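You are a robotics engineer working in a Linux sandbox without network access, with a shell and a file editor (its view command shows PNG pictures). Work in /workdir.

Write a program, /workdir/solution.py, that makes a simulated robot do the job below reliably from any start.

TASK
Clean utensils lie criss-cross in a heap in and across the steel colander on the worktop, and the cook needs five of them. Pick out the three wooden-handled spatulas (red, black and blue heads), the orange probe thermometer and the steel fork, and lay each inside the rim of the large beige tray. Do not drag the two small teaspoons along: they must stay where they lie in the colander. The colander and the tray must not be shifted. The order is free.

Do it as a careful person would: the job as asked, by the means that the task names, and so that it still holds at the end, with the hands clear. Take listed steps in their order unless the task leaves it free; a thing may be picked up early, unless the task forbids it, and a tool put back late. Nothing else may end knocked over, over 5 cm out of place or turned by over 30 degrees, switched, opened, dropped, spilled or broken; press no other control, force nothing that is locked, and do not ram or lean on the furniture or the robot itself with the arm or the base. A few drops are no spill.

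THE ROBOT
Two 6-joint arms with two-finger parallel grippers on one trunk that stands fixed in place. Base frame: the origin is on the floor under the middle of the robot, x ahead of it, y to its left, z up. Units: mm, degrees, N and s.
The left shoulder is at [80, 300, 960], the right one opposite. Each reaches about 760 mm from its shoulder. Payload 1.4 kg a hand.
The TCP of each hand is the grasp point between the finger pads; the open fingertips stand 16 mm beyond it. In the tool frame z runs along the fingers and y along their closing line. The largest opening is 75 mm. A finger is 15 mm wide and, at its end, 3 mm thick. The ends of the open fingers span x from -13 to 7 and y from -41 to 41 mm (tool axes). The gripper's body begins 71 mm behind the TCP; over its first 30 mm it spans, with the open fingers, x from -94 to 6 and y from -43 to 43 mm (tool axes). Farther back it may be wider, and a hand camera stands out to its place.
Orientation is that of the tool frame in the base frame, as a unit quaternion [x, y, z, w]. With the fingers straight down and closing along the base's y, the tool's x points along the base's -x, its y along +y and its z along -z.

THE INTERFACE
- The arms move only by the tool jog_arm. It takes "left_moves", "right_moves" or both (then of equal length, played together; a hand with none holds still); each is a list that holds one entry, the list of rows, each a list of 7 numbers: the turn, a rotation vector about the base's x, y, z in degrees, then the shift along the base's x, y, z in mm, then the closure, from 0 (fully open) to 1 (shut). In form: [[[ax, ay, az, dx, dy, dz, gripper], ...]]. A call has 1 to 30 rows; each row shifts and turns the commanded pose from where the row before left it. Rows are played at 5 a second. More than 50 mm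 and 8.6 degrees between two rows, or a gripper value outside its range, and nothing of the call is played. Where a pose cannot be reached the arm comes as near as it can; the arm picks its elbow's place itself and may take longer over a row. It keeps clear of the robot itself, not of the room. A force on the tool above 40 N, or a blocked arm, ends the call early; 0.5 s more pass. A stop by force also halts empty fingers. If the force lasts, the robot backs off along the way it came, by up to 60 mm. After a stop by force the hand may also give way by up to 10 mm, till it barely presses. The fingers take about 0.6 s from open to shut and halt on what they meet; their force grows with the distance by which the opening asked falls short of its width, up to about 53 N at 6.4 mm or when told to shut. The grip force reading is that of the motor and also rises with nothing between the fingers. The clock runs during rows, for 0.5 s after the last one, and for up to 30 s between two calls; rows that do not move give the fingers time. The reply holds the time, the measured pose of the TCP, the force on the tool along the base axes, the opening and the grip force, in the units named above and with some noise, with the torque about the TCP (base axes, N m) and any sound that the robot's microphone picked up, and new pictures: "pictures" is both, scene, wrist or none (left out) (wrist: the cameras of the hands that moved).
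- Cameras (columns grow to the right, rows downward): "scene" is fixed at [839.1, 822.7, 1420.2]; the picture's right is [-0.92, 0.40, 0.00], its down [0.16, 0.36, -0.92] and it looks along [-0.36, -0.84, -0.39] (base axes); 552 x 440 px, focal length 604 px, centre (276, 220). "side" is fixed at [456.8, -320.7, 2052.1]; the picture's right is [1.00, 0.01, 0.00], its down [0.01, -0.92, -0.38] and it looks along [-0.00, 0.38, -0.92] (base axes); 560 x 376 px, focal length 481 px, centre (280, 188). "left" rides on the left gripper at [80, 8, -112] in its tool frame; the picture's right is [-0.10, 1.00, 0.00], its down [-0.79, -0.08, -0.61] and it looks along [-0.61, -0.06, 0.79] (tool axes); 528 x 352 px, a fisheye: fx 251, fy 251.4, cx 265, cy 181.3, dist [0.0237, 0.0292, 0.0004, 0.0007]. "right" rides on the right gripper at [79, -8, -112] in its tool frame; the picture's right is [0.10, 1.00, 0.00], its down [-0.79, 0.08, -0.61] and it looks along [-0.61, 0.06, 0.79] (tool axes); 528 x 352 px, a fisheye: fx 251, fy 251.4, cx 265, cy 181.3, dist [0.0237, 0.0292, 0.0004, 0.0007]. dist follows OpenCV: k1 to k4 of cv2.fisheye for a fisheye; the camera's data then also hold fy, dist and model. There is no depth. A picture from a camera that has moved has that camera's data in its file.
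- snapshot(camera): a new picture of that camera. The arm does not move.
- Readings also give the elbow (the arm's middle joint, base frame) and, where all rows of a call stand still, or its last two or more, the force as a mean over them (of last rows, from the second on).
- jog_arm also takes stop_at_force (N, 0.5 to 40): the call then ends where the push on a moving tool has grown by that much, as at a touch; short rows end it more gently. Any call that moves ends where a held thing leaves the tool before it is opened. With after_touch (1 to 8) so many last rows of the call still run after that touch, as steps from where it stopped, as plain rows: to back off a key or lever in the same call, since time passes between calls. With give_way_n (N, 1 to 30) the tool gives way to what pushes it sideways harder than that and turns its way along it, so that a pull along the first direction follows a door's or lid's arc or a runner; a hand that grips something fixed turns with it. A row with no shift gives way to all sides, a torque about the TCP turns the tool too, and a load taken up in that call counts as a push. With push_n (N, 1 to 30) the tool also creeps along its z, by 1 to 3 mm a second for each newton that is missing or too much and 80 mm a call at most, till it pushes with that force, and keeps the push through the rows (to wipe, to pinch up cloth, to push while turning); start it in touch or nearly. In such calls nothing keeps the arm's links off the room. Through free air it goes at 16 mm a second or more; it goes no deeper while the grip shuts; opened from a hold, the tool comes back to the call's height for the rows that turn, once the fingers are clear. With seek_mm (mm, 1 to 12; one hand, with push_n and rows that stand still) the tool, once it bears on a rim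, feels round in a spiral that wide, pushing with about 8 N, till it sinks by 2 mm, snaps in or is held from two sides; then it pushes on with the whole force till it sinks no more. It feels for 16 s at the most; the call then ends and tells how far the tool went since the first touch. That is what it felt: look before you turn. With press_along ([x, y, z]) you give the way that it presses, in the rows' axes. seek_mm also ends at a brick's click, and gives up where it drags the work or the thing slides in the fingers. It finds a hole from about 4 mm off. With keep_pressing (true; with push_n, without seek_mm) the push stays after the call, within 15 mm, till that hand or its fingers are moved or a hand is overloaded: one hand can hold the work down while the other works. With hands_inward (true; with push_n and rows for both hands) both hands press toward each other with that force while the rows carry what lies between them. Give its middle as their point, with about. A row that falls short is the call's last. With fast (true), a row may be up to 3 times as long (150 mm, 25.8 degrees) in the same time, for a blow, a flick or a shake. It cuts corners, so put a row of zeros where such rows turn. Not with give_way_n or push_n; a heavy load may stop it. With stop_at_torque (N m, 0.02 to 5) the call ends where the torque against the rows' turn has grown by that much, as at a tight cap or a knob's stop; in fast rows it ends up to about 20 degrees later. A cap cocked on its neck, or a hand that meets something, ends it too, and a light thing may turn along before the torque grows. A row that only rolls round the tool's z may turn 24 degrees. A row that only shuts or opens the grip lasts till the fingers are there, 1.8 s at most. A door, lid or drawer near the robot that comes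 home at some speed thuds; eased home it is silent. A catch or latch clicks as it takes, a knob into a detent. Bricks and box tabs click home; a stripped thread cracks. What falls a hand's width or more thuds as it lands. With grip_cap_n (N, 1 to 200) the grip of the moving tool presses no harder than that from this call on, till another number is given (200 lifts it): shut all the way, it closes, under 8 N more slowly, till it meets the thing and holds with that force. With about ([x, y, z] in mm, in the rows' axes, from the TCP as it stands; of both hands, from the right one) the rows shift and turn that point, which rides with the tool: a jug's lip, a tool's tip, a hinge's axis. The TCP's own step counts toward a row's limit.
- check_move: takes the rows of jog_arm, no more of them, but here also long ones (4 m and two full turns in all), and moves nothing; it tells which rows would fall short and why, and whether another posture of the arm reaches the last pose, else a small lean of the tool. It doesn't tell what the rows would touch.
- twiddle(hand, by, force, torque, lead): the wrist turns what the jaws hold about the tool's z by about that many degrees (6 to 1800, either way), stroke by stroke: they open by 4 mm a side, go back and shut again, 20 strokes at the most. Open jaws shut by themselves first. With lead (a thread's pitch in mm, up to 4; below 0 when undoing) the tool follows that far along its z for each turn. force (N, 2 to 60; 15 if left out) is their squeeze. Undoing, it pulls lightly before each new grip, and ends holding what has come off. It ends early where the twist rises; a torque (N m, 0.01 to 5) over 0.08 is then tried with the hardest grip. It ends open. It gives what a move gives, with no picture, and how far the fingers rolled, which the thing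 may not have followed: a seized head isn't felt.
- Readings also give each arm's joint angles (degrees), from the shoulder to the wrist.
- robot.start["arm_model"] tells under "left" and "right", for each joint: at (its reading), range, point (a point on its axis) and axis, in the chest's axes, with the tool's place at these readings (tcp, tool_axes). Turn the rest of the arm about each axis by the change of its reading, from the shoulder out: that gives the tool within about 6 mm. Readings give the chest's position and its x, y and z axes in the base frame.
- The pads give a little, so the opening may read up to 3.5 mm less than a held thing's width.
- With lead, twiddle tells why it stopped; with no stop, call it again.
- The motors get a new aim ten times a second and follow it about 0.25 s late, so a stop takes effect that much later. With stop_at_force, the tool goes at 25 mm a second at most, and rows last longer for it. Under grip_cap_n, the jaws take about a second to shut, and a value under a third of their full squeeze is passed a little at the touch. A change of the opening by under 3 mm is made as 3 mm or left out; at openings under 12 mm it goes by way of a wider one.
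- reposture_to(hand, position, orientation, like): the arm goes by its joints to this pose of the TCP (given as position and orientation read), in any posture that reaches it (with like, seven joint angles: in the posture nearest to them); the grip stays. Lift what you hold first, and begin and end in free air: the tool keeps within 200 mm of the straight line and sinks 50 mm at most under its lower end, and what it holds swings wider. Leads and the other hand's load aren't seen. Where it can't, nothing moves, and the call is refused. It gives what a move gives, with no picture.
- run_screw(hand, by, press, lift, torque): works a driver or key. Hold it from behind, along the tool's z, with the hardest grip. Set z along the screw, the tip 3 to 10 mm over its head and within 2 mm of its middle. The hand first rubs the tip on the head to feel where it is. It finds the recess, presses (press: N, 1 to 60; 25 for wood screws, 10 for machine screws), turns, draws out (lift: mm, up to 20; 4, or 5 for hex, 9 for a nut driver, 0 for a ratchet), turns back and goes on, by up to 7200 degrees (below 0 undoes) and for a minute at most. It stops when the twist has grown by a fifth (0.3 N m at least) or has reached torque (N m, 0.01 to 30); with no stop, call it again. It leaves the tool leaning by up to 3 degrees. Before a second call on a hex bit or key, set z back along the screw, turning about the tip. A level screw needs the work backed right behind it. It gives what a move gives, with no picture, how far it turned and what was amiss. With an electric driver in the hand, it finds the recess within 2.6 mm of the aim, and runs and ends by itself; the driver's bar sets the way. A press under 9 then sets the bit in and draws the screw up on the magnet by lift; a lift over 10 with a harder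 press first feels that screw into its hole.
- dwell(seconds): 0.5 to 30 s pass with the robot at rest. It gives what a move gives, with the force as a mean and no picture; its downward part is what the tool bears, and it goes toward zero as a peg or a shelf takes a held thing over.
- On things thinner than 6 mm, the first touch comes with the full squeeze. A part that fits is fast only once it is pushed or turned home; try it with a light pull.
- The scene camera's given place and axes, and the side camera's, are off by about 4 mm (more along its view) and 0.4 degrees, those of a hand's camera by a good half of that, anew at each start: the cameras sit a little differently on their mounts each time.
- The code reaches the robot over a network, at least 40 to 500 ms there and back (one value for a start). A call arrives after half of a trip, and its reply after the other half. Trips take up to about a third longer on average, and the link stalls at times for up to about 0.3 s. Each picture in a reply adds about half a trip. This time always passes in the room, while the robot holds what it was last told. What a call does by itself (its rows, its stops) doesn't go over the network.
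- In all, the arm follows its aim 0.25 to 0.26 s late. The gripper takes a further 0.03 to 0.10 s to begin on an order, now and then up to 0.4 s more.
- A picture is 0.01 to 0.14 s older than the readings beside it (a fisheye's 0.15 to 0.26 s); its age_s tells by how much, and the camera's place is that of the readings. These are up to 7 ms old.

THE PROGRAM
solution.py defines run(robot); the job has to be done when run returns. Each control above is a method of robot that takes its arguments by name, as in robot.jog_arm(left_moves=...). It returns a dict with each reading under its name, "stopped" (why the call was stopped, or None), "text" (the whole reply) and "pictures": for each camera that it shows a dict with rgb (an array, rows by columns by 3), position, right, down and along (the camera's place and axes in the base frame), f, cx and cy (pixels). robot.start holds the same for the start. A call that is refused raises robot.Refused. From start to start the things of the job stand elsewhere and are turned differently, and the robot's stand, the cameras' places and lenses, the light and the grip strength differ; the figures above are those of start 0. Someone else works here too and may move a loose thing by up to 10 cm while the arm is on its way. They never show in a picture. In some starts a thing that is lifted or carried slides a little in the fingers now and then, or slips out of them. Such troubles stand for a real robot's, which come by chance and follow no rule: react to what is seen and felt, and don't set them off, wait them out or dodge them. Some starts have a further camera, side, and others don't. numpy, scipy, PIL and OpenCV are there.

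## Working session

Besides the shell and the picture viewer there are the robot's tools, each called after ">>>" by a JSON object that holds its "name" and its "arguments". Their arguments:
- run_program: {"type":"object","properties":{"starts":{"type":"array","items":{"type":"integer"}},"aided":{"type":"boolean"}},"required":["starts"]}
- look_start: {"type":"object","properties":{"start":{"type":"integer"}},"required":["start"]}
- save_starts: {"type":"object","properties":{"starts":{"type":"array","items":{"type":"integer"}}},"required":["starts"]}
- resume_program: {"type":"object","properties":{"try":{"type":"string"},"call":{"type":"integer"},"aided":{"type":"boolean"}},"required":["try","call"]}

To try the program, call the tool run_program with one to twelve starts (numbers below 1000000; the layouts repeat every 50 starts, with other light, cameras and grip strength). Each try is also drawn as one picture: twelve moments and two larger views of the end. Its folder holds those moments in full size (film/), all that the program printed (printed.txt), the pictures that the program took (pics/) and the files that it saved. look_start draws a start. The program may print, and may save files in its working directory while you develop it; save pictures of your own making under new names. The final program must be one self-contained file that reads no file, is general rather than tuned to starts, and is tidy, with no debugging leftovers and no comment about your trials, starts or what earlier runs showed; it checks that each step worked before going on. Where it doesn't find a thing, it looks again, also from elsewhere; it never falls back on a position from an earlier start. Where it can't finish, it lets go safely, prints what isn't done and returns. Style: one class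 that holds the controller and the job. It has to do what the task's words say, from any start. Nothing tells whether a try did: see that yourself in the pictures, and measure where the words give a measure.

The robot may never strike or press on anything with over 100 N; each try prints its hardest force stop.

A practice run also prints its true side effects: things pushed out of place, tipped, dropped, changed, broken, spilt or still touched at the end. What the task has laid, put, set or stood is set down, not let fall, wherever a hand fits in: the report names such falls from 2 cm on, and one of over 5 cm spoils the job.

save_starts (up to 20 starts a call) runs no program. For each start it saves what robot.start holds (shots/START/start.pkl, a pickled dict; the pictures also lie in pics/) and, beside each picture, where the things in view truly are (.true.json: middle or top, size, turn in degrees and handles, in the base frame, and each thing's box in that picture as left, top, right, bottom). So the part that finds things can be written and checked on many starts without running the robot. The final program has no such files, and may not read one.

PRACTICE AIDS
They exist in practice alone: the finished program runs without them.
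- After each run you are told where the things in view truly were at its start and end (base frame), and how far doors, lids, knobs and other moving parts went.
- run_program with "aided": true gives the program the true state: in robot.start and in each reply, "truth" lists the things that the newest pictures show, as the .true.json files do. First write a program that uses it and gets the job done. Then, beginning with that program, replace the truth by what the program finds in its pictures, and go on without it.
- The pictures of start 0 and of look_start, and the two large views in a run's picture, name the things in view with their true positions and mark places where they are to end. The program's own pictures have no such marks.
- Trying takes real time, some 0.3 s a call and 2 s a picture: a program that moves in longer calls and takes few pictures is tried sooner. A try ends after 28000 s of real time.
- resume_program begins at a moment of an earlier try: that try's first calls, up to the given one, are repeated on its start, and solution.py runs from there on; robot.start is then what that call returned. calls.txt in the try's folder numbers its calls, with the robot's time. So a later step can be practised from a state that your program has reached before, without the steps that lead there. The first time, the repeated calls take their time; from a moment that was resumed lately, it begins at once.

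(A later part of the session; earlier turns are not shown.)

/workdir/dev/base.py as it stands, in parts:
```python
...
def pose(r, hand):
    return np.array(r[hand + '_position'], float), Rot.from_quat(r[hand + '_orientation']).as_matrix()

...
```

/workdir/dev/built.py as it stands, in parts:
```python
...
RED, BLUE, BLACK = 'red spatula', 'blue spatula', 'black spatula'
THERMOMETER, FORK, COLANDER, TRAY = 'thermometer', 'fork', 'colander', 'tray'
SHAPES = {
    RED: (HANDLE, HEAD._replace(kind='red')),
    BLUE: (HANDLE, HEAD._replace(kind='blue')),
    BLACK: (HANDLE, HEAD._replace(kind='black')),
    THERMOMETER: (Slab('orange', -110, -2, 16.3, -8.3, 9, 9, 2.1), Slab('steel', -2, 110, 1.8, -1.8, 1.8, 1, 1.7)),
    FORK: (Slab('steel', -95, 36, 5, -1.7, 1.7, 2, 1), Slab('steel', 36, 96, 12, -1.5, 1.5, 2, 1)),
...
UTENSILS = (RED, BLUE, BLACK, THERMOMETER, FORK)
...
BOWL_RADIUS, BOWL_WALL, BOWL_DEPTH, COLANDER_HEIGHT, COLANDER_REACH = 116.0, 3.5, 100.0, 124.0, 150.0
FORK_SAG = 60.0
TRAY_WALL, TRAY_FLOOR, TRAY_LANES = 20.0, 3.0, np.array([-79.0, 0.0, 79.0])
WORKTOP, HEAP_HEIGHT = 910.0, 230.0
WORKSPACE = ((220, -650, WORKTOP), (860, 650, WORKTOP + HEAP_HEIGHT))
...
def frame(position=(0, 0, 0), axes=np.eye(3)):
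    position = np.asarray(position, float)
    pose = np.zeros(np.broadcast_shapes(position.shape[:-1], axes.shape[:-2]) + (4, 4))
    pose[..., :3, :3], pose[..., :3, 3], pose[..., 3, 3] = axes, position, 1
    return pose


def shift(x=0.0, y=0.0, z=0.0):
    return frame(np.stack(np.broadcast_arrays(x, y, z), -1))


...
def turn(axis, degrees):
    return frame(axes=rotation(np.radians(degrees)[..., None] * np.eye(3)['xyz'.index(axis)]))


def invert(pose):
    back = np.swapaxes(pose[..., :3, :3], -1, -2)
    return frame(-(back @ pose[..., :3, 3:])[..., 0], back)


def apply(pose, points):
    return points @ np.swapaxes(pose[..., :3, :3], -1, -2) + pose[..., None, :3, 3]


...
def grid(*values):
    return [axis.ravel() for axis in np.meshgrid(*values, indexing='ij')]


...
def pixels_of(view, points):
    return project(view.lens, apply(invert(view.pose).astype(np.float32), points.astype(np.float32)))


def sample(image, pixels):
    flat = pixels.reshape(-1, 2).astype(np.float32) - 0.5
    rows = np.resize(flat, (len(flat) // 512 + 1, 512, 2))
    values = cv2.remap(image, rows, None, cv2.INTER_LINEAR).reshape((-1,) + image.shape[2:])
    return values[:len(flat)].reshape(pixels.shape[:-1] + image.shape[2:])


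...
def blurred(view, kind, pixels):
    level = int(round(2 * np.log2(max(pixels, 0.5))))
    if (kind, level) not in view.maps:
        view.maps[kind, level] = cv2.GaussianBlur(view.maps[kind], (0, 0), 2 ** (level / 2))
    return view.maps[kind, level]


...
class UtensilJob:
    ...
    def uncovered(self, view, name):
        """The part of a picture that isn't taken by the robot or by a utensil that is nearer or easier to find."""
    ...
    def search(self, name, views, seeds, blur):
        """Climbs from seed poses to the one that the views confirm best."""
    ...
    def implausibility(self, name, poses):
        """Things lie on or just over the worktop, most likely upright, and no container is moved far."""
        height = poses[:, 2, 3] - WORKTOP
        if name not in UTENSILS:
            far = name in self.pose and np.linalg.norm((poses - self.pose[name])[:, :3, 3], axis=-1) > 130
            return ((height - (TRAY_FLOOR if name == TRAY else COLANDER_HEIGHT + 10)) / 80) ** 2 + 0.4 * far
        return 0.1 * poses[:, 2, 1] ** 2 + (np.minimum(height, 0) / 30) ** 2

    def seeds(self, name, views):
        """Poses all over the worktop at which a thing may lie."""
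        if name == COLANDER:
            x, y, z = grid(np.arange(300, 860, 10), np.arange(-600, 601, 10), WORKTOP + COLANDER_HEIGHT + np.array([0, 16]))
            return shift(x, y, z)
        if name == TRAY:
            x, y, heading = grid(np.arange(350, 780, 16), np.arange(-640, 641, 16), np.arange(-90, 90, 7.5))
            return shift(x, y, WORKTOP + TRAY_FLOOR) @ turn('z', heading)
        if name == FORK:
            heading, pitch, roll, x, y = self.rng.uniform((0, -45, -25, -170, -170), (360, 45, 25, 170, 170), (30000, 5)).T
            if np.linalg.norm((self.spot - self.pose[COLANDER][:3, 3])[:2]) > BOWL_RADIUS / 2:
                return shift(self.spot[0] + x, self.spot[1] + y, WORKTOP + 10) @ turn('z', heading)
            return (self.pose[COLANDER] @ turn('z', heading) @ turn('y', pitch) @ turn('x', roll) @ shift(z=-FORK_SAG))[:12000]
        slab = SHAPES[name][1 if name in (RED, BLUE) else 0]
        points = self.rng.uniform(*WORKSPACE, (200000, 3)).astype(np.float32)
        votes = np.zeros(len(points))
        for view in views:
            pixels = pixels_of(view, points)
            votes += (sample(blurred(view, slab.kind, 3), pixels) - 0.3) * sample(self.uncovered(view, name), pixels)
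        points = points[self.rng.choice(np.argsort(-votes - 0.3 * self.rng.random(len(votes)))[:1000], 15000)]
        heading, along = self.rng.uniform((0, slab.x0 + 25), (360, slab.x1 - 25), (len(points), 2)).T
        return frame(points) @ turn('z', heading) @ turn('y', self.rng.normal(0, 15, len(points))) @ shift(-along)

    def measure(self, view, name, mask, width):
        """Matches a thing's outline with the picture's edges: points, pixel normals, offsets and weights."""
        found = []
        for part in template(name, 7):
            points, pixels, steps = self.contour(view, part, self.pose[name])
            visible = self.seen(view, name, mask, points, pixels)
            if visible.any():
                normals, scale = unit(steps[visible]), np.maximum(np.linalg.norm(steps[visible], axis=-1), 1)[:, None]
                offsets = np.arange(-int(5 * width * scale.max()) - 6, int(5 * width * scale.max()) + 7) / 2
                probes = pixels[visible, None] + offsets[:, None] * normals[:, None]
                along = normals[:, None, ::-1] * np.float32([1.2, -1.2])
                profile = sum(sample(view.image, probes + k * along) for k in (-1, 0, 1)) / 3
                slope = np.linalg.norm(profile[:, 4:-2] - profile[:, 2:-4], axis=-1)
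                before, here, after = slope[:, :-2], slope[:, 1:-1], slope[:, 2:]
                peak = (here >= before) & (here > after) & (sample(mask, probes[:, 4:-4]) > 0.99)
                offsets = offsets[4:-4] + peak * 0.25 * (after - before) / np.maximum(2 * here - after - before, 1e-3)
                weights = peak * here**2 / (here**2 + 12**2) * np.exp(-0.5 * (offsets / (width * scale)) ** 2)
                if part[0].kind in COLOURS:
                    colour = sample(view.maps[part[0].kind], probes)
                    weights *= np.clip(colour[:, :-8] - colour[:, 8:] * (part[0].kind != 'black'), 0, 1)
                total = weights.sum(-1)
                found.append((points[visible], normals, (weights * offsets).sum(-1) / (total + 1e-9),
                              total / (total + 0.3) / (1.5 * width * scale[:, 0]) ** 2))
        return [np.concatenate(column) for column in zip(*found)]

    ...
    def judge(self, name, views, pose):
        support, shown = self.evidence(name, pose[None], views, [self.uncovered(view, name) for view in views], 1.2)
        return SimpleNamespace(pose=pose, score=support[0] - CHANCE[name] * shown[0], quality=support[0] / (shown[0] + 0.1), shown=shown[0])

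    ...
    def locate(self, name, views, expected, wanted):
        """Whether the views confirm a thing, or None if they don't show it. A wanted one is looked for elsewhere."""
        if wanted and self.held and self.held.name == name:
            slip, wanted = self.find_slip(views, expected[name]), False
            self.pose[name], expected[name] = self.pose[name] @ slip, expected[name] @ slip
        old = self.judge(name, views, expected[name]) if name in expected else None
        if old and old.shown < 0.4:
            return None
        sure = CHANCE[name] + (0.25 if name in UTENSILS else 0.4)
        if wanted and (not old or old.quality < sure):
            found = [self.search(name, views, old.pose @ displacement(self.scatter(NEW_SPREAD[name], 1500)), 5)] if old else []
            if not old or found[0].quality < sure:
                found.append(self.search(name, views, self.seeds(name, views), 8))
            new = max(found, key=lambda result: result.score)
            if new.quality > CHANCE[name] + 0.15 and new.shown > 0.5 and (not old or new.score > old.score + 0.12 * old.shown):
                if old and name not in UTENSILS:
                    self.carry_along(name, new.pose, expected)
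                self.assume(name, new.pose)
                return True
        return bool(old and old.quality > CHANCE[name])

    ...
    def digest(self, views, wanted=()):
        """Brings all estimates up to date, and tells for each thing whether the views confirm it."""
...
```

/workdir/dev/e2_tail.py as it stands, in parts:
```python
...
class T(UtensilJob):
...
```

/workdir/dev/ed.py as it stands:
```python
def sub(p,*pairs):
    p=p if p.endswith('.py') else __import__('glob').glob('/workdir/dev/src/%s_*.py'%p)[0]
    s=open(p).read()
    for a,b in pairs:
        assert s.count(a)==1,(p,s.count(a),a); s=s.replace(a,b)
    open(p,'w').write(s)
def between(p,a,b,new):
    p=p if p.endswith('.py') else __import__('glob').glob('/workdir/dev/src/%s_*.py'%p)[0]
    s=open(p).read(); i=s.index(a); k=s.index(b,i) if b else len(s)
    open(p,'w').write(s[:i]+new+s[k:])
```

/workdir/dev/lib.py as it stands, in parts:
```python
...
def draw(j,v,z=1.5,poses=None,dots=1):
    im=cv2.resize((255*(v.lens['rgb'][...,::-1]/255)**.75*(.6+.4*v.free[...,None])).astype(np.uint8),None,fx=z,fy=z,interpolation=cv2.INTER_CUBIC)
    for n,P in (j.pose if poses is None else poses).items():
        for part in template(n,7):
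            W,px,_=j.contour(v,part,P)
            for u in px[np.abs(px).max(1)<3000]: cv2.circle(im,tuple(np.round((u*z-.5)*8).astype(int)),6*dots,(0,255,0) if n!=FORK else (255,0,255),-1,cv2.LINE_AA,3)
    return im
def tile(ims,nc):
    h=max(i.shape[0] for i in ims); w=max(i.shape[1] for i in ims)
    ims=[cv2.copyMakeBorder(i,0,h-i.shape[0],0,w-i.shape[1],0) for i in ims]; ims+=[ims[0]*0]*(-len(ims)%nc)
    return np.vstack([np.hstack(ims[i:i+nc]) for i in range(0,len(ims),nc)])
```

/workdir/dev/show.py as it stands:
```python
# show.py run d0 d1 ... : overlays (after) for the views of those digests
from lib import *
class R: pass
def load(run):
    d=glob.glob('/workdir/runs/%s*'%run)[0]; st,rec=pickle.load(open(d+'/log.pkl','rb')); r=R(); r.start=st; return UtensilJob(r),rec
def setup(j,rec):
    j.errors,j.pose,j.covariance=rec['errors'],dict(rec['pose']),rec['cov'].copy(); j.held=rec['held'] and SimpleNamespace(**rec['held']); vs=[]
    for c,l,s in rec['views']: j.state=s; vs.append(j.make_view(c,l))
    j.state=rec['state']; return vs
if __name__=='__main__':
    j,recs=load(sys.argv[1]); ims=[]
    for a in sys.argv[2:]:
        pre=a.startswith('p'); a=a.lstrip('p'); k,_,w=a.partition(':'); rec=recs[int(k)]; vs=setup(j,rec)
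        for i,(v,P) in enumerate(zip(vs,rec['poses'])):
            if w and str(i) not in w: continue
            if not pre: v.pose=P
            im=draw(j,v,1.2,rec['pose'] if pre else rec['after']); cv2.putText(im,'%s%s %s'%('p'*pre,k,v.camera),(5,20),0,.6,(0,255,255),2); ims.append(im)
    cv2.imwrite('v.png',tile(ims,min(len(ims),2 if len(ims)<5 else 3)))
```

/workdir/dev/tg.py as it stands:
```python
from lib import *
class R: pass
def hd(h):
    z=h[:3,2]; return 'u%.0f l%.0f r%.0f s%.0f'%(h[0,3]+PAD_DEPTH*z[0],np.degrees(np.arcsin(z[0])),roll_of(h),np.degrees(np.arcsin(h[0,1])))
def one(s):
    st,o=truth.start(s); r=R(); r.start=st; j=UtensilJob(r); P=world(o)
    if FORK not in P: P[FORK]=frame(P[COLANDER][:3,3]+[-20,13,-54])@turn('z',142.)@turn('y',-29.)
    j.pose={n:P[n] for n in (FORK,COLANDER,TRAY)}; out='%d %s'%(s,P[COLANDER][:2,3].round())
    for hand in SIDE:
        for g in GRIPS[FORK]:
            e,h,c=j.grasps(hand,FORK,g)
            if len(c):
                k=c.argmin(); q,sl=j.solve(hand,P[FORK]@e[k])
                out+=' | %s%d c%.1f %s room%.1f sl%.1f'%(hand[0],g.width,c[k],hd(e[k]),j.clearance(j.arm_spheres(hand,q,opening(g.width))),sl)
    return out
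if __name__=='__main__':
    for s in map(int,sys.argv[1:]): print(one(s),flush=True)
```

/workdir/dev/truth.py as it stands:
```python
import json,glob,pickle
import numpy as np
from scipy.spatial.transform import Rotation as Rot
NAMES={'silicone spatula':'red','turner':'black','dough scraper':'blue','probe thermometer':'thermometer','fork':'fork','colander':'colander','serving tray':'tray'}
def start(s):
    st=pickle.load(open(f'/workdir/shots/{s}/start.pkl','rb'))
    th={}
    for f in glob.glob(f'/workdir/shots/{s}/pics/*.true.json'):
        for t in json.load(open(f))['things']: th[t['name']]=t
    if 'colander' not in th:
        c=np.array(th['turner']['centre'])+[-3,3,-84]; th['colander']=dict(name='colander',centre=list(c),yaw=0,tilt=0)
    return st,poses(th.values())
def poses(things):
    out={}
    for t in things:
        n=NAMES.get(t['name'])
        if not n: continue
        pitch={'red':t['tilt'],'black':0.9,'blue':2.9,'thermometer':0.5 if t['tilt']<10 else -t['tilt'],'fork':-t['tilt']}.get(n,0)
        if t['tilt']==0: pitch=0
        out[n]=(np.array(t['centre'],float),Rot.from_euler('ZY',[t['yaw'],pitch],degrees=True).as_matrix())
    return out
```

View /workdir/dev/v.png

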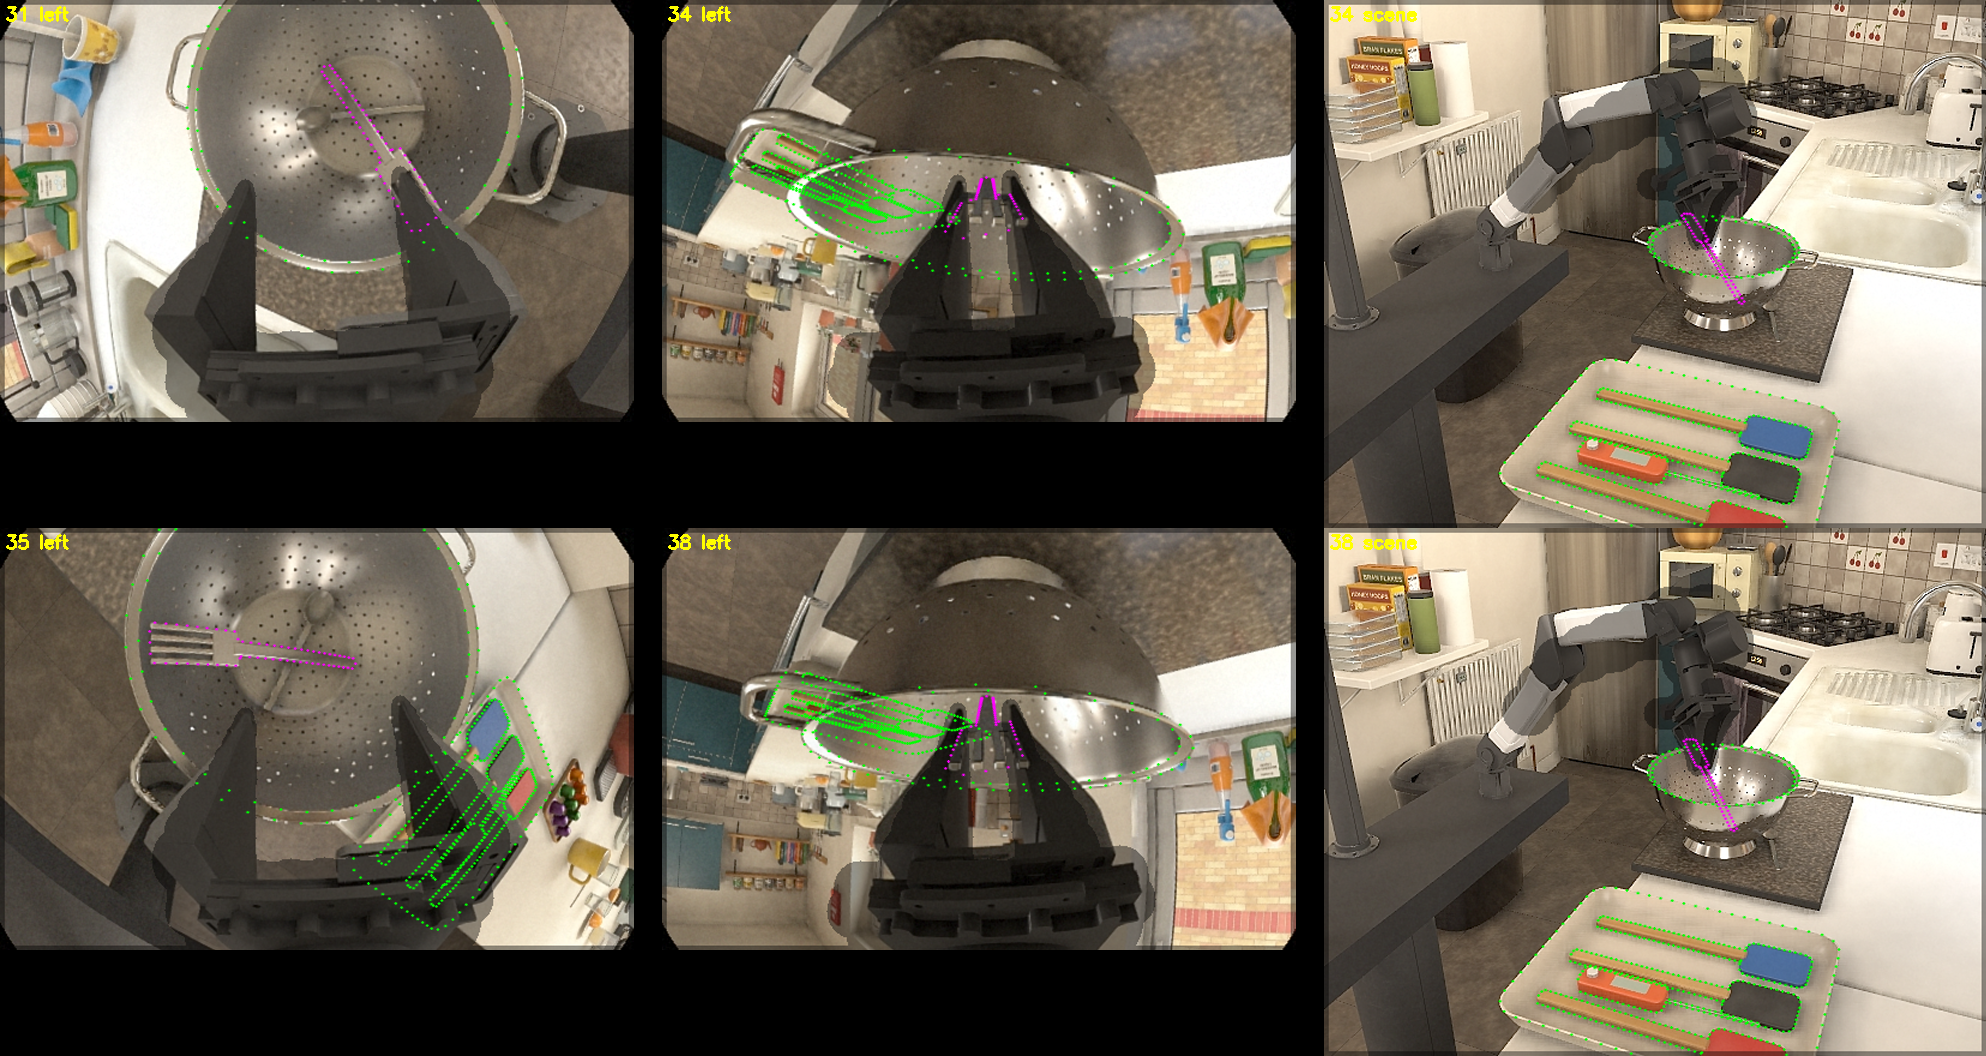

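```bash
cd /workdir/dev; cp -r src src_019; cat > e1.py <<'EOF'
from ed import *
between('c',"    def implausibility","    def seeds",'''    def implausibility(self, name, poses):
        """Things lie on or over the worktop, most likely upright, and never through the bowl. No container goes far."""
        height = poses[:, 2, 3] - WORKTOP
        if name not in UTENSILS:
            far = name in self.pose and np.linalg.norm((poses - self.pose[name])[:, :3, 3], axis=-1) > 130
            return ((height - (TRAY_FLOOR if name == TRAY else COLANDER_HEIGHT + 10)) / 80) ** 2 + 0.4 * far
        costs = 0.1 * poses[:, 2, 1] ** 2 + (np.minimum(height, 0) / 30) ** 2
        if COLANDER in self.pose:
            spine = apply(invert(self.pose[COLANDER]) @ poses, np.linspace((-100, 0, 0), (100, 0, 0), 9))
            outside = np.linalg.norm(spine, axis=-1) - BOWL_RADIUS
            through = np.minimum([outside, -outside], -spine[..., 2]).max(-1).min(0)
            costs += np.clip(through / 30, 0, 1) ** 2
        return costs

''')
EOF
python e1.py; cat > tth.py <<'EOF'
from show import *
# thermometer search repeated on chosen digests
for a in sys.argv[1:]:
    run,ks=a.split(':'); j,recs=load(run)
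    for k in map(int,ks.split(',')):
        rec=recs[k]; out=[]
        for s in range(4):
            vs=setup(j,rec); j.rng=np.random.default_rng(s); j.spot=rec['post']['spot']; j.pose.pop(THERMOMETER,None); seen=j.digest(vs,[THERMOMETER])
            if THERMOMETER not in j.pose: out.append('none'); continue
            P=invert(j.pose[COLANDER])@j.pose[THERMOMETER]; r=j.judge(THERMOMETER,vs,j.pose[THERMOMETER])
            out.append('%s h%.0f p%.0f r%.0f q%.2f s%.2f'%((P@shift(-56))[:3,3].round().astype(int),np.degrees(np.arctan2(P[1,0],P[0,0])),np.degrees(np.arcsin(P[2,0])),np.degrees(np.arctan2(P[2,1],P[2,2])),r.quality,r.score))
        print(run,k,' | '.join(out),flush=True)
        cv2.imwrite('v.png',tile([draw(j,v,1.2,j.pose) for v in vs],3))
EOF
python tth.py 019_start311:27,30,24
```

```text
019_start311 27 [ 17 -32 -62] h35 p30 r-16 q0.41 s0.46 | [  6 -22 -57] h28 p27 r-5 q0.42 s0.48 | none | [  6 -22 -57] h28 p27 r-6 q0.42 s0.47
019_start311 30 [  4 -22 -53] h26 p24 r30 q0.54 s0.77 | [  8 -22 -59] h30 p29 r-14 q0.47 s0.58 | [  4 -22 -53] h26 p24 r31 q0.54 s0.78 | [  8 -22 -59] h27 p28 r-11 q0.49 s0.63
019_start311 24 none | [ 16 -32 -62] h35 p30 r-12 q0.40 s0.40 | [  6 -21 -57] h29 p28 r-6 q0.45 s0.54 | [ 16 -32 -62] h35 p30 r-12 q0.40 s0.40
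```

```bash
cd /workdir/dev; cat > e1.py <<'EOF'
from ed import *
sub('c',("""        return frame(points) @ turn('z', heading) @ turn('y', self.rng.normal(0, 15, len(points))) @ shift(-along)
""","""        pitch, roll = self.rng.normal(0, 15, len(points)), self.rng.choice((0, 0, 90, 180, 270), len(points)) * (name == THERMOMETER)
        return frame(points) @ turn('z', heading) @ turn('y', pitch) @ turn('x', roll) @ shift(-along)
"""))
EOF
python e1.py; python tth.py 019_start311:27,30,24
```

```text
019_start311 27 [ 12 -27 -62] h31 p30 r-93 q0.64 s1.05 | [ 43  -5 -47] h-148 p34 r-91 q0.37 s0.36 | [  8 -25 -36] h-160 p13 r-74 q0.46 s0.63 | [  8 -27 -39] h-153 p15 r94 q0.48 s0.68
019_start311 30 [ 14 -29 -63] h32 p30 r-104 q0.79 s1.39 | [  8 -22 -59] h27 p28 r-11 q0.49 s0.63 | [  8 -22 -59] h27 p28 r-12 q0.49 s0.63 | [ 13 -29 -63] h32 p30 r-104 q0.79 s1.39
019_start311 24 [ 12 -24 -38] h-156 p26 r99 q0.46 s0.61 | [ 15 -23 -45] h-154 p26 r-83 q0.48 s0.66 | [  8 -26 -39] h-154 p19 r-83 q0.50 s0.75 | [ 12 -26 -62] h31 p32 r-92 q0.69 s1.10
```

View /workdir/dev/v.png

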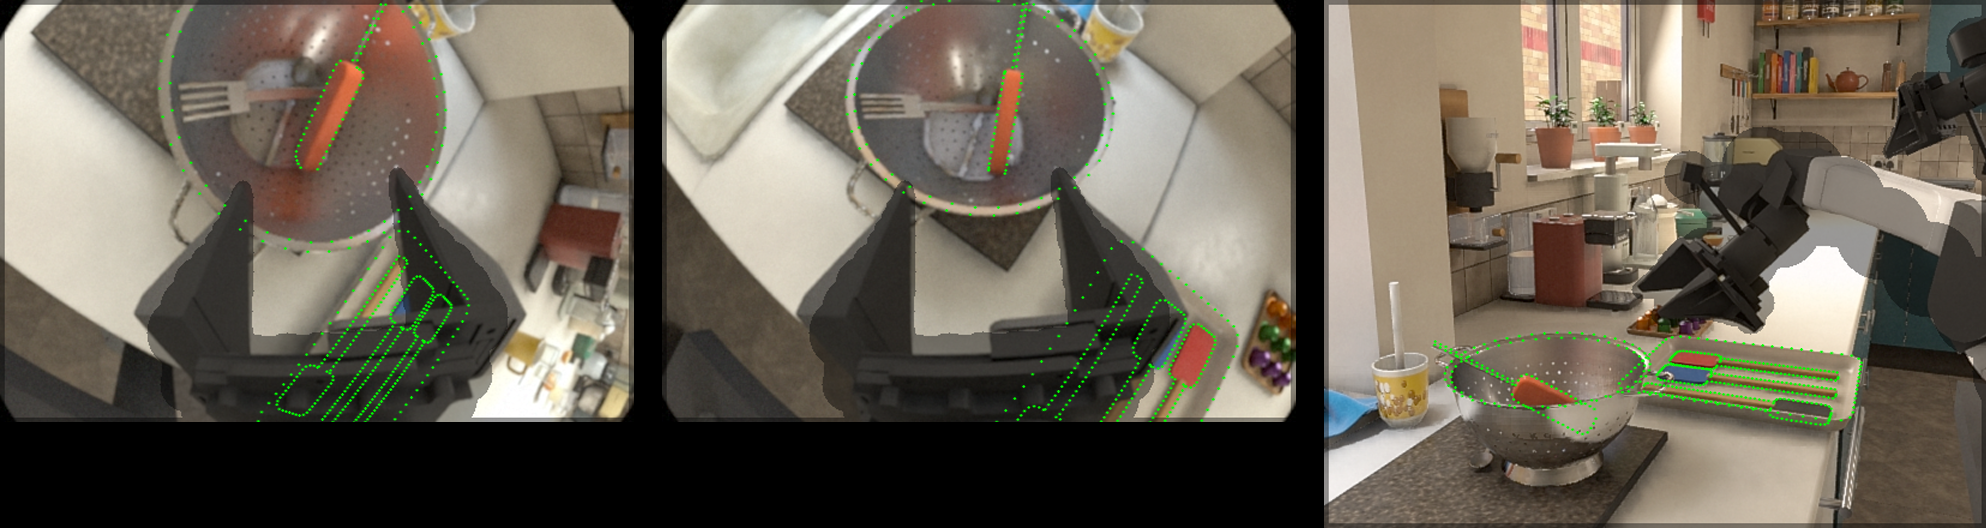

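```bash
cd /workdir/dev; cat > e1.py <<'EOF'
from ed import *
between('c',"    def seeds","    def measure(",'''    def seeds(self, name, views):
        """Sets of poses all over the worktop at which a thing may lie. Each set gets a search of its own."""
        if name == COLANDER:
            x, y, z = grid(np.arange(300, 860, 10), np.arange(-600, 601, 10), (0, 16))
            return [shift(x, y, WORKTOP + COLANDER_HEIGHT + z)]
        if name == TRAY:
            x, y, heading = grid(np.arange(350, 780, 16), np.arange(-640, 641, 16), np.arange(-90, 90, 7.5))
            return [shift(x, y, WORKTOP + TRAY_FLOOR) @ turn('z', heading)]
        if name == FORK:
            heading, pitch, roll, x, y = self.rng.uniform((0, -45, -25, -170, -170), (360, 45, 25, 170, 170), (30000, 5)).T
            if np.linalg.norm((self.spot - self.pose[COLANDER][:3, 3])[:2]) > BOWL_RADIUS / 2:
                return [shift(self.spot[0] + x, self.spot[1] + y, WORKTOP + 10) @ turn('z', heading)]
            poses = turn('z', heading) @ turn('y', pitch) @ turn('x', roll) @ shift(z=-FORK_SAG)
            return [self.pose[COLANDER] @ poses[:12000]]
        slab = SHAPES[name][1 if name in (RED, BLUE) else 0]
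        points = self.rng.uniform(*WORKSPACE, (200000, 3)).astype(np.float32)
        votes = 0.3 * self.rng.random(len(points))
        for view in views:
            pixels = pixels_of(view, points)
            votes += (sample(blurred(view, slab.kind, 3), pixels) - 0.3) * sample(self.uncovered(view, name), pixels)
        points = points[self.rng.choice(np.argsort(-votes)[:1000], 15000)]
        heading, along = self.rng.uniform((0, slab.x0 + 25), (360, slab.x1 - 25), (len(points), 2)).T
        poses = frame(points) @ turn('z', heading) @ turn('y', self.rng.normal(0, 15, len(points))) @ shift(-along)
        if name != THERMOMETER:
            return [poses]
        poses = poses @ turn('x', self.rng.choice((0, 180), len(poses)))
        return [poses[heading // 180 == half] @ turn('x', roll) for half in (0, 1) for roll in (0, 90)]

''')
sub('c',("found.append(self.search(name, views, self.seeds(name, views), 8))","found += [self.search(name, views, seeds, 8) for seeds in self.seeds(name, views)]"))
EOF
python e1.py; grep -n "the>NEW\|the[0-9.-]*/[0-9.]*>NEW" ../runs/019_start347/log.txt ../runs/018_start30[01]/log.txt | cut -c1-170; time python tth.py 019_start311:27,30,24
```

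```text
../runs/019_start347/log.txt:19:[80 483] D8 ls  col0.61/1.1 tra0.77/0.9 red0.83/1.0 blu0.72/1.3 bla0.50/1.3>NEW0.77(47) the>NEW0.68()  
../runs/019_start347/log.txt:59:[198 1091] D24 lls  col0.67/2.3 tra0.79/0.9 red0.83/1.0 blu0.78/1.0 bla0.83/1.0 the>NEW0.83()  
../runs/018_start300/log.txt:3:[33 169] D2 lss  col0.72/1.6 tra0.70/1.6 red0.77/2.5 blu0.79/1.6 bla0.80/2.5 the>NEW1.04()  
../runs/018_start300/log.txt:58:[219 760] D24 llss  col0.76/3.0 tra0.80/2.1 red0.76/2.3 blu0.68/2.3 bla0.75/2.5 the>NEW0.86()  
../runs/018_start301/log.txt:3:[35 196] D2 lss  col0.61/1.4 tra0.55/1.8 red0.69/2.4 blu0.76/1.7 bla0.74/2.4 the>NEW0.94()  
../runs/018_start301/log.txt:50:[199 780] D20 llss  col0.63/2.9 tra0.77/1.8 red0.73/2.2 blu0.71/2.5 bla0.74/2.4 the>NEW0.81()  
019_start311 27 [ 12 -26 -62] h31 p30 r88 q0.67 s1.11 | [ 12 -26 -62] h31 p30 r87 q0.67 s1.11 | [ 12 -26 -62] h31 p30 r88 q0.67 s1.11 | [ 12 -26 -62] h31 p30 r88 q0.67 s1.11
019_start311 30 [ 13 -29 -63] h32 p30 r-104 q0.79 s1.38 | [ 14 -28 -63] h32 p31 r76 q0.76 s1.29 | [ 14 -28 -64] h32 p30 r76 q0.76 s1.29 | [ 13 -29 -63] h32 p30 r-104 q0.79 s1.39
019_start311 24 [ 12 -24 -38] h-156 p24 r99 q0.47 s0.64 | [ 12 -27 -62] h31 p30 r-97 q0.71 s1.18 | [ 12 -26 -62] h31 p30 r83 q0.71 s1.17 | [ 12 -26 -62] h31 p30 r83 q0.71 s1.17
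real	0m34.567s
user	0m33.524s
sys	0m0.254s
```

```bash
cd /workdir/dev; python - <<'EOF'
from show import *
import re
for d in sorted(glob.glob('/workdir/runs/01[689]_*')):
    run=d.split('/')[-1]; j,recs=load(run); T=recs[-1]['after'][TRAY][:3,3]; out=[]
    ms=pickle.load(open(d+'/moves.pkl','rb'))
    for l in open(d+'/log.txt'):
        m=re.search(r'TAKE (\w+).*\] \[ *([-\d. ]+)\]',l)
        if m: v=np.array(m.group(2).split(),float); out.append('%s%s'%(m.group(1)[:3],(v[:3]-T).round().astype(int)))
    print(run[4:],T[:2].round(),' '.join(out))
EOF
```

```text
start111 [ 508. -137.] blu[-42  10 168] for[-36 -43 159]
start114 [ 651. -192.] bla[-184    2  215] for[-192   61  101]
start119 [ 453. -485.] blu[-49 259 175] blu[-73 341 121] for[-98 400 142] for[-86 384  92]
start136 [ 505. -140.] red[-92 -64 138] blu[-60 -40 167] for[-65  23 126]
start147 [ 606. -235.] for[-100  154  181]
start73 [ 455. -137.] 
start95 [ 513. -138.] 
start98 [ 505. -138.] 
start300 [455. -88.] blu[ -2   4 137]
start301 [ 450. -193.] for[-35  30  88]
start302 [ 502. -187.] 
start303 [ 507. -137.] 
start305 [ 456. -140.] 
start306 [504. -86.] 
start307 [ 504. -140.] bla[-190   46  162]
start309 [ 504. -134.] 
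start311 [ 505. -142.] blu[-94  27 141] for[-85 -19 104]
start320 [ 603. -237.] bla[-127   90  171] for[-119   89  212]
start322 [ 455. -136.] 
start324 [ 655. -187.] bla[-150   -9  137] for[-245  125  181]
start327 [ 651. -190.] bla[-128  123  166] for[-177  -11   88]
start332 [ 507. -139.] blu[-67  61 161] the[-57  70 151] for[-104   54  137]
start345 [ 505. -138.] 
start347 [ 603. -233.] bla[-35 263 207] the[-78  88 213] for[-186  153  211]
```

```bash
cd /workdir/dev; cat tplan.py; cat lib.py | head -60; cat src/*.py | awk 'length>120' | wc -l;  cat src/*.py | awk 'length>130' | wc -l
```

```text
from lib import *
from tg import hd,R
for s in map(int,sys.argv[1:]):
    st,o=truth.start(s); r=R(); r.start=st; j=UtensilJob(r); P=world(o); t=time.time(); out=[]
    if FORK not in P: P[FORK]=frame(P[COLANDER][:3,3]+[-20,13,-54])@turn('z',142.)@turn('y',-29.)
    if TRAY not in P or THERMOMETER not in P: print(s,'no truth'); continue
    j.pose={n:P[n] for n in P if n!=FORK}
    for n in (RED,BLACK,BLUE,THERMOMETER,FORK):
        j.pose[n]=P[n]; p=j.plan_pick(n)
        if not p: out.append(n[:3]+' NONE'); j.pose.pop(n); continue
        txt='%s %s%d c%.0f %s'%(n[:3],p.hand[0],p.width,p.dbg,hd(p.entry)); bad=p.dbg>7
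        for k in range(3):
            d=j.placement(p.hand,n,p.width,p.hold[None],np.zeros(1))
            if d and d.cost<HANDOVER_COST+3: break
            h=j.plan_handover(p.hand,n,p.hold,p.width)
            if not h or d and h.cost>d.cost: break
            p=h; txt+=' => %s c%.0f %s'%(p.hand[0],p.cost,hd(p.hold)); bad|=p.cost>14
        if not d: out.append(txt+' NOPLACE'); j.pose.pop(n); continue
        txt+=' lay c%.0f piv%d b%d r%d f%.0f'%(d.cost,d.pivot,*d.dbg[:3])
        out.append(txt if bad or d.cost>9 else n[:3]+'>'*k+'^'*int(abs(d.pivot)>16)+'h'*(p.width in(60,3.6)))
        j.pose[n]=d.slot@shift(z=-SHAPES[n][0].z0)
    print(s,' | '.join(out),'%.0fs'%(time.time()-t),flush=True)
import sys,time,pickle,glob,os; sys.path.insert(0,'/workdir/dev')
import truth
SRC=''.join(open(f).read() for f in sorted(glob.glob('/workdir/dev/src/*.py')))
open('/workdir/dev/built.py','w').write(SRC)
from built import *
np.set_printoptions(precision=2,suppress=True,linewidth=200)
NM={'red':RED,'blue':BLUE,'black':BLACK,'thermometer':THERMOMETER,'fork':FORK,'colander':COLANDER,'tray':TRAY}
def world(o):
    P={NM[k]:frame(p,R) for k,(p,R) in o.items()}
    if COLANDER in P: P[COLANDER]=P[COLANDER]@shift(z=62)
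    if TRAY in P: P[TRAY]=P[TRAY]@shift(z=-11)
    return P
def err(a,b,name=None):
    if name==COLANDER: return np.linalg.norm(a[:3,3]-b[:3,3])
    e=np.array([[-120.,0,0],[120,0,0]]); d=np.linalg.norm(apply(a,e)-apply(b,e),axis=1).max()
    return min(d,np.linalg.norm(apply(a,e)-apply(b,-e),axis=1).max()) if name==TRAY else d
def draw(j,v,z=1.5,poses=None,dots=1):
    im=cv2.resize((255*(v.lens['rgb'][...,::-1]/255)**.75*(.6+.4*v.free[...,None])).astype(np.uint8),None,fx=z,fy=z,interpolation=cv2.INTER_CUBIC)
    for n,P in (j.pose if poses is None else poses).items():
        for part in template(n,7):
            W,px,_=j.contour(v,part,P)
            for u in px[np.abs(px).max(1)<3000]: cv2.circle(im,tuple(np.round((u*z-.5)*8).astype(int)),6*dots,(0,255,0) if n!=FORK else (255,0,255),-1,cv2.LINE_AA,3)
    return im
def tile(ims,nc):
    h=max(i.shape[0] for i in ims); w=max(i.shape[1] for i in ims)
    ims=[cv2.copyMakeBorder(i,0,h-i.shape[0],0,w-i.shape[1],0) for i in ims]; ims+=[ims[0]*0]*(-len(ims)%nc)
    return np.vstack([np.hstack(ims[i:i+nc]) for i in range(0,len(ims),nc)])
43
11
```

```bash
cd /workdir/dev; awk 'length>120 {print FILENAME":"FNR": "$0}' src/*.py; python - <<'EOF'
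import re,glob
S=''.join(open(f).read() for f in sorted(glob.glob('/workdir/dev/src/*.py')))
names=set(re.findall(r'\b[A-Z][A-Z_]{2,}\b',S))|set(re.findall(r'def (\w+)',S))
print([n for n in names if len(re.findall(r'\b%s\b'%n,S))<2])
EOF
python -m pyflakes built.py 2>&1 | head
```

```text
src/a_geo.py:86: MARKS = {THERMOMETER: ('orange', np.array([(-77, 0, 9, 0.15), (-94, 0, 12, -0.05), (-42, 0, 9, -0.05), (-31, 0, 9, -0.05)])),
src/a_geo.py:94: PATCHES = {RED: ('red', np.r_[103.0, 0, 0]), BLUE: ('blue', np.r_[103.0, 0, 0]), THERMOMETER: ('orange', np.r_[-60.0, 0, 0])}
src/a_geo.py:334:     return (grip.cost + ((along - BALANCE[name]) / 100) ** 2 + 2 * (roll / grip.roll) ** 2 + 14 * (roll / grip.roll) ** 8
src/ba_vis.py:8:     lengths = np.linalg.norm(np.diff(centres[np.r_[corner, 0]], axis=0), axis=-1) + np.tile((slab.corner * np.pi / 2, 0), 4)
src/ba_vis.py:76:     maps = {kind: np.exp(-(((chroma - centre) ** 2).sum(-1) / spread**2) ** 2 / 8) for kind, (centre, spread) in COLOURS.items()}
src/bb_class.py:11:         self.mounts = {hand: invert(forward(hand, self.joints(hand))[0]) @ picture_pose(pictures[hand]) for hand in SIDE}
src/c_see.py:17:         view = SimpleNamespace(camera=camera, lens=picture, image=image, maps=feature_maps(image), given=picture_pose(picture),
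src/c_see.py:25:             for pixel, radius, ahead in zip(project(picture, spheres[:, :3]), radii, spheres[:, 2] > spheres[:, 3] + 30):
src/c_see.py:72:                     value -= (0.3 if slab.kind == 'black' else 0.8) * sample(colour, pixels + (2.5 + 1.5 * blur) * steps)
src/c_see.py:100:                 return SimpleNamespace(pose=poses[k], score=scores[k], quality=support[k] / (shown[k] + 0.1), shown=shown[k])
src/c_see.py:131:             heading, pitch, roll, x, y = self.rng.uniform((0, -45, -25, -170, -170), (360, 45, 25, 170, 170), (30000, 5)).T
src/c_see.py:224:                     rows = np.hstack([by_camera @ camera, by_camera, pull, np.cross(points - self.pose[name][:3, 3], pull)])
src/c_see.py:245:         """Puts the held utensil's estimate where the hand has it, with the arm's errors and some play between the pads."""
src/c_see.py:247:         poses = true_forward(held.hand, self.joints(held.hand), self.errors[held.hand] + np.diag(steps))[0] @ invert(held.hold)
src/c_see.py:250:         link[np.ix_(self.block[held.name], self.block[held.hand])] = twist_between(self.pose[held.name], poses).T / steps
src/c_see.py:275:         return SimpleNamespace(pose=pose, score=support[0] - CHANCE[name] * shown[0], quality=support[0] / (shown[0] + 0.1), shown=shown[0])
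src/c_see.py:299:             found = [self.search(name, views, old.pose @ displacement(self.scatter(NEW_SPREAD[name], 1500)), 5)] if old else []
src/c_see.py:303:             if new.quality > CHANCE[name] + 0.15 and new.shown > 0.5 and (not old or new.score > old.score + 0.12 * old.shown):
src/c_see.py:329:         seen = {name: self.locate(name, views, expected, name in wanted) for name in order if name in expected or name in wanted}
src/d_plan.py:35:         these, those = (self.arm_spheres(arm, angles, 30, errors=0 * ARM_ERRORS) for arm, angles in ((hand, joints), (OTHER[hand], others)))
src/d_plan.py:69:                 stages = self.eased(hand, np.stack([backed_off(poses, APPROACH / 3), backed_off(poses, APPROACH), shift(z=LIFT) @ poses]))
src/d_plan.py:91:         slots, inside, y, askew = self.pose[TRAY] @ slots[able], inside[able], y[able], np.abs(np.sin(np.radians(heading[able])))
src/d_plan.py:119:                  + (pivot != 0) * (1 + ((bank - roll) / 15) ** 2) + np.minimum((np.maximum(fall - 11, 0) / 2.5) ** 2, fall / 2))
src/d_plan.py:149:                 best = SimpleNamespace(cost=final.min(), index=index[rest[k]], pose=poses[k], hover=hovers[k], pivot=pivot[rest[k]],
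src/d_plan.py:151:                                        slot=slots[slot[k]], dbg=(bank[rest[k]], roll[rest[k]], fall[rest[k]], costs[rest[k]], slot_costs[slot[k]], slack[k], room[final.argmin()]))
src/d_plan.py:169:                     plans.append(SimpleNamespace(hand=hand, cost=cost, entry=entries[k], hold=holds[k], width=grip.width, dbg=costs[k]))
src/d_plan.py:182:         along, roll, lean, flip = grid(np.linspace(grip.first, grip.last, 9), (-20, 0, 20), np.arange(-20, 71, 10), (0, 180))
src/d_plan.py:185:         apart = np.min([sphere_gap(moved(backed_off(holds, way), gripper_spheres(opening(grip.width))), fingers) for way in (0, APPROACH)], 0)
src/d_plan.py:193:         meetings = frame(middle + offset) @ turn('z', self.rng.uniform(0, 360, count)) @ turn('y', tilt[0]) @ turn('x', tilt[1])
src/d_plan.py:195:                                             for hand, poses in ((giver, meetings @ held), (taker, meetings @ holds[index])))
src/d_plan.py:197:         costs = insecure[index] + 6 * shortfall(slack, 12) + ((offset / (150, 200, 150)) ** 2).sum(-1) + ((tilt / 40) ** 2).sum(0)
src/d_plan.py:214:                                width=grip.width, meeting=giving[0, k], dbg=(meetings[k, :3, 3], apart[index[k]], slack[k], self.arms_gap(giver, giving[0, k], taking[0, k])))
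src/d_plan.py:233:             way = np.cumsum(np.linalg.norm(np.diff(joints, axis=1, prepend=joints[:, :1]) * JOINT_WEIGHTS * 3, axis=-1), -1)
src/d_plan.py:241:             noise = self.rng.normal(0, spread, (59, 2, 6)) * self.rng.random((59, 1, 1)) + self.rng.normal(0, spread / 2, (59, 1, 6))
src/d_plan.py:256:             costs = ((across / 15) ** 2 + ((down + 22) / 6) ** 2 + (np.log(np.linalg.norm(sight, axis=-1) / reach) / 0.2) ** 2
src/d_plan.py:257:                      + 12 * (1 + unit(sight)[:, 2]) + np.linalg.norm((tries - self.joints(hand)) * JOINT_WEIGHTS, axis=-1) / 150)
src/d_plan.py:262:             costs = costs[best] + np.maximum(MARGIN + 10 - self.room(hand, tries[best]), 0) + np.maximum(220 - wrists[:, 0], 0)
src/d_plan.py:272:             ends = apply(invert(self.pose[TRAY]) @ self.tool(hand, tries) @ invert(self.held.hold), np.array([(-100.0, 0, 0), (100, 0, 0)]))
src/f_job.py:48:         spots += [np.array([520, np.clip(self.pose[COLANDER][1, 3] + y, -500, 500), WORKTOP]) for y in (-350, 350, -550, 550)]
src/f_job.py:83:         self.settle(hand, [backed_off(self.pose[name] @ plan.entry, way) for way in (12, 5, 0)], np.geomspace(1.5, 5, 10))
src/f_job.py:126:         tips = apply(invert(held.hold @ pivoted(np.linspace(0, place.pivot, 2 + abs(place.pivot) // 8))), place.tip[None])[:, 0]
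src/f_job.py:182:         spots = [colander, tray, (colander + tray) / 2] + [colander + offset for offset in ((0, 200, -80), (-180, 0, -80), (180, 0, -80))]
src/f_job.py:263:         print('Not on the tray: ' + ', '.join(self.left_over()) if self.left_over() else 'All five utensils lie on the tray.')
['__init__', 'INTER_LINEAR']
python3.13: No module named pyflakes
```

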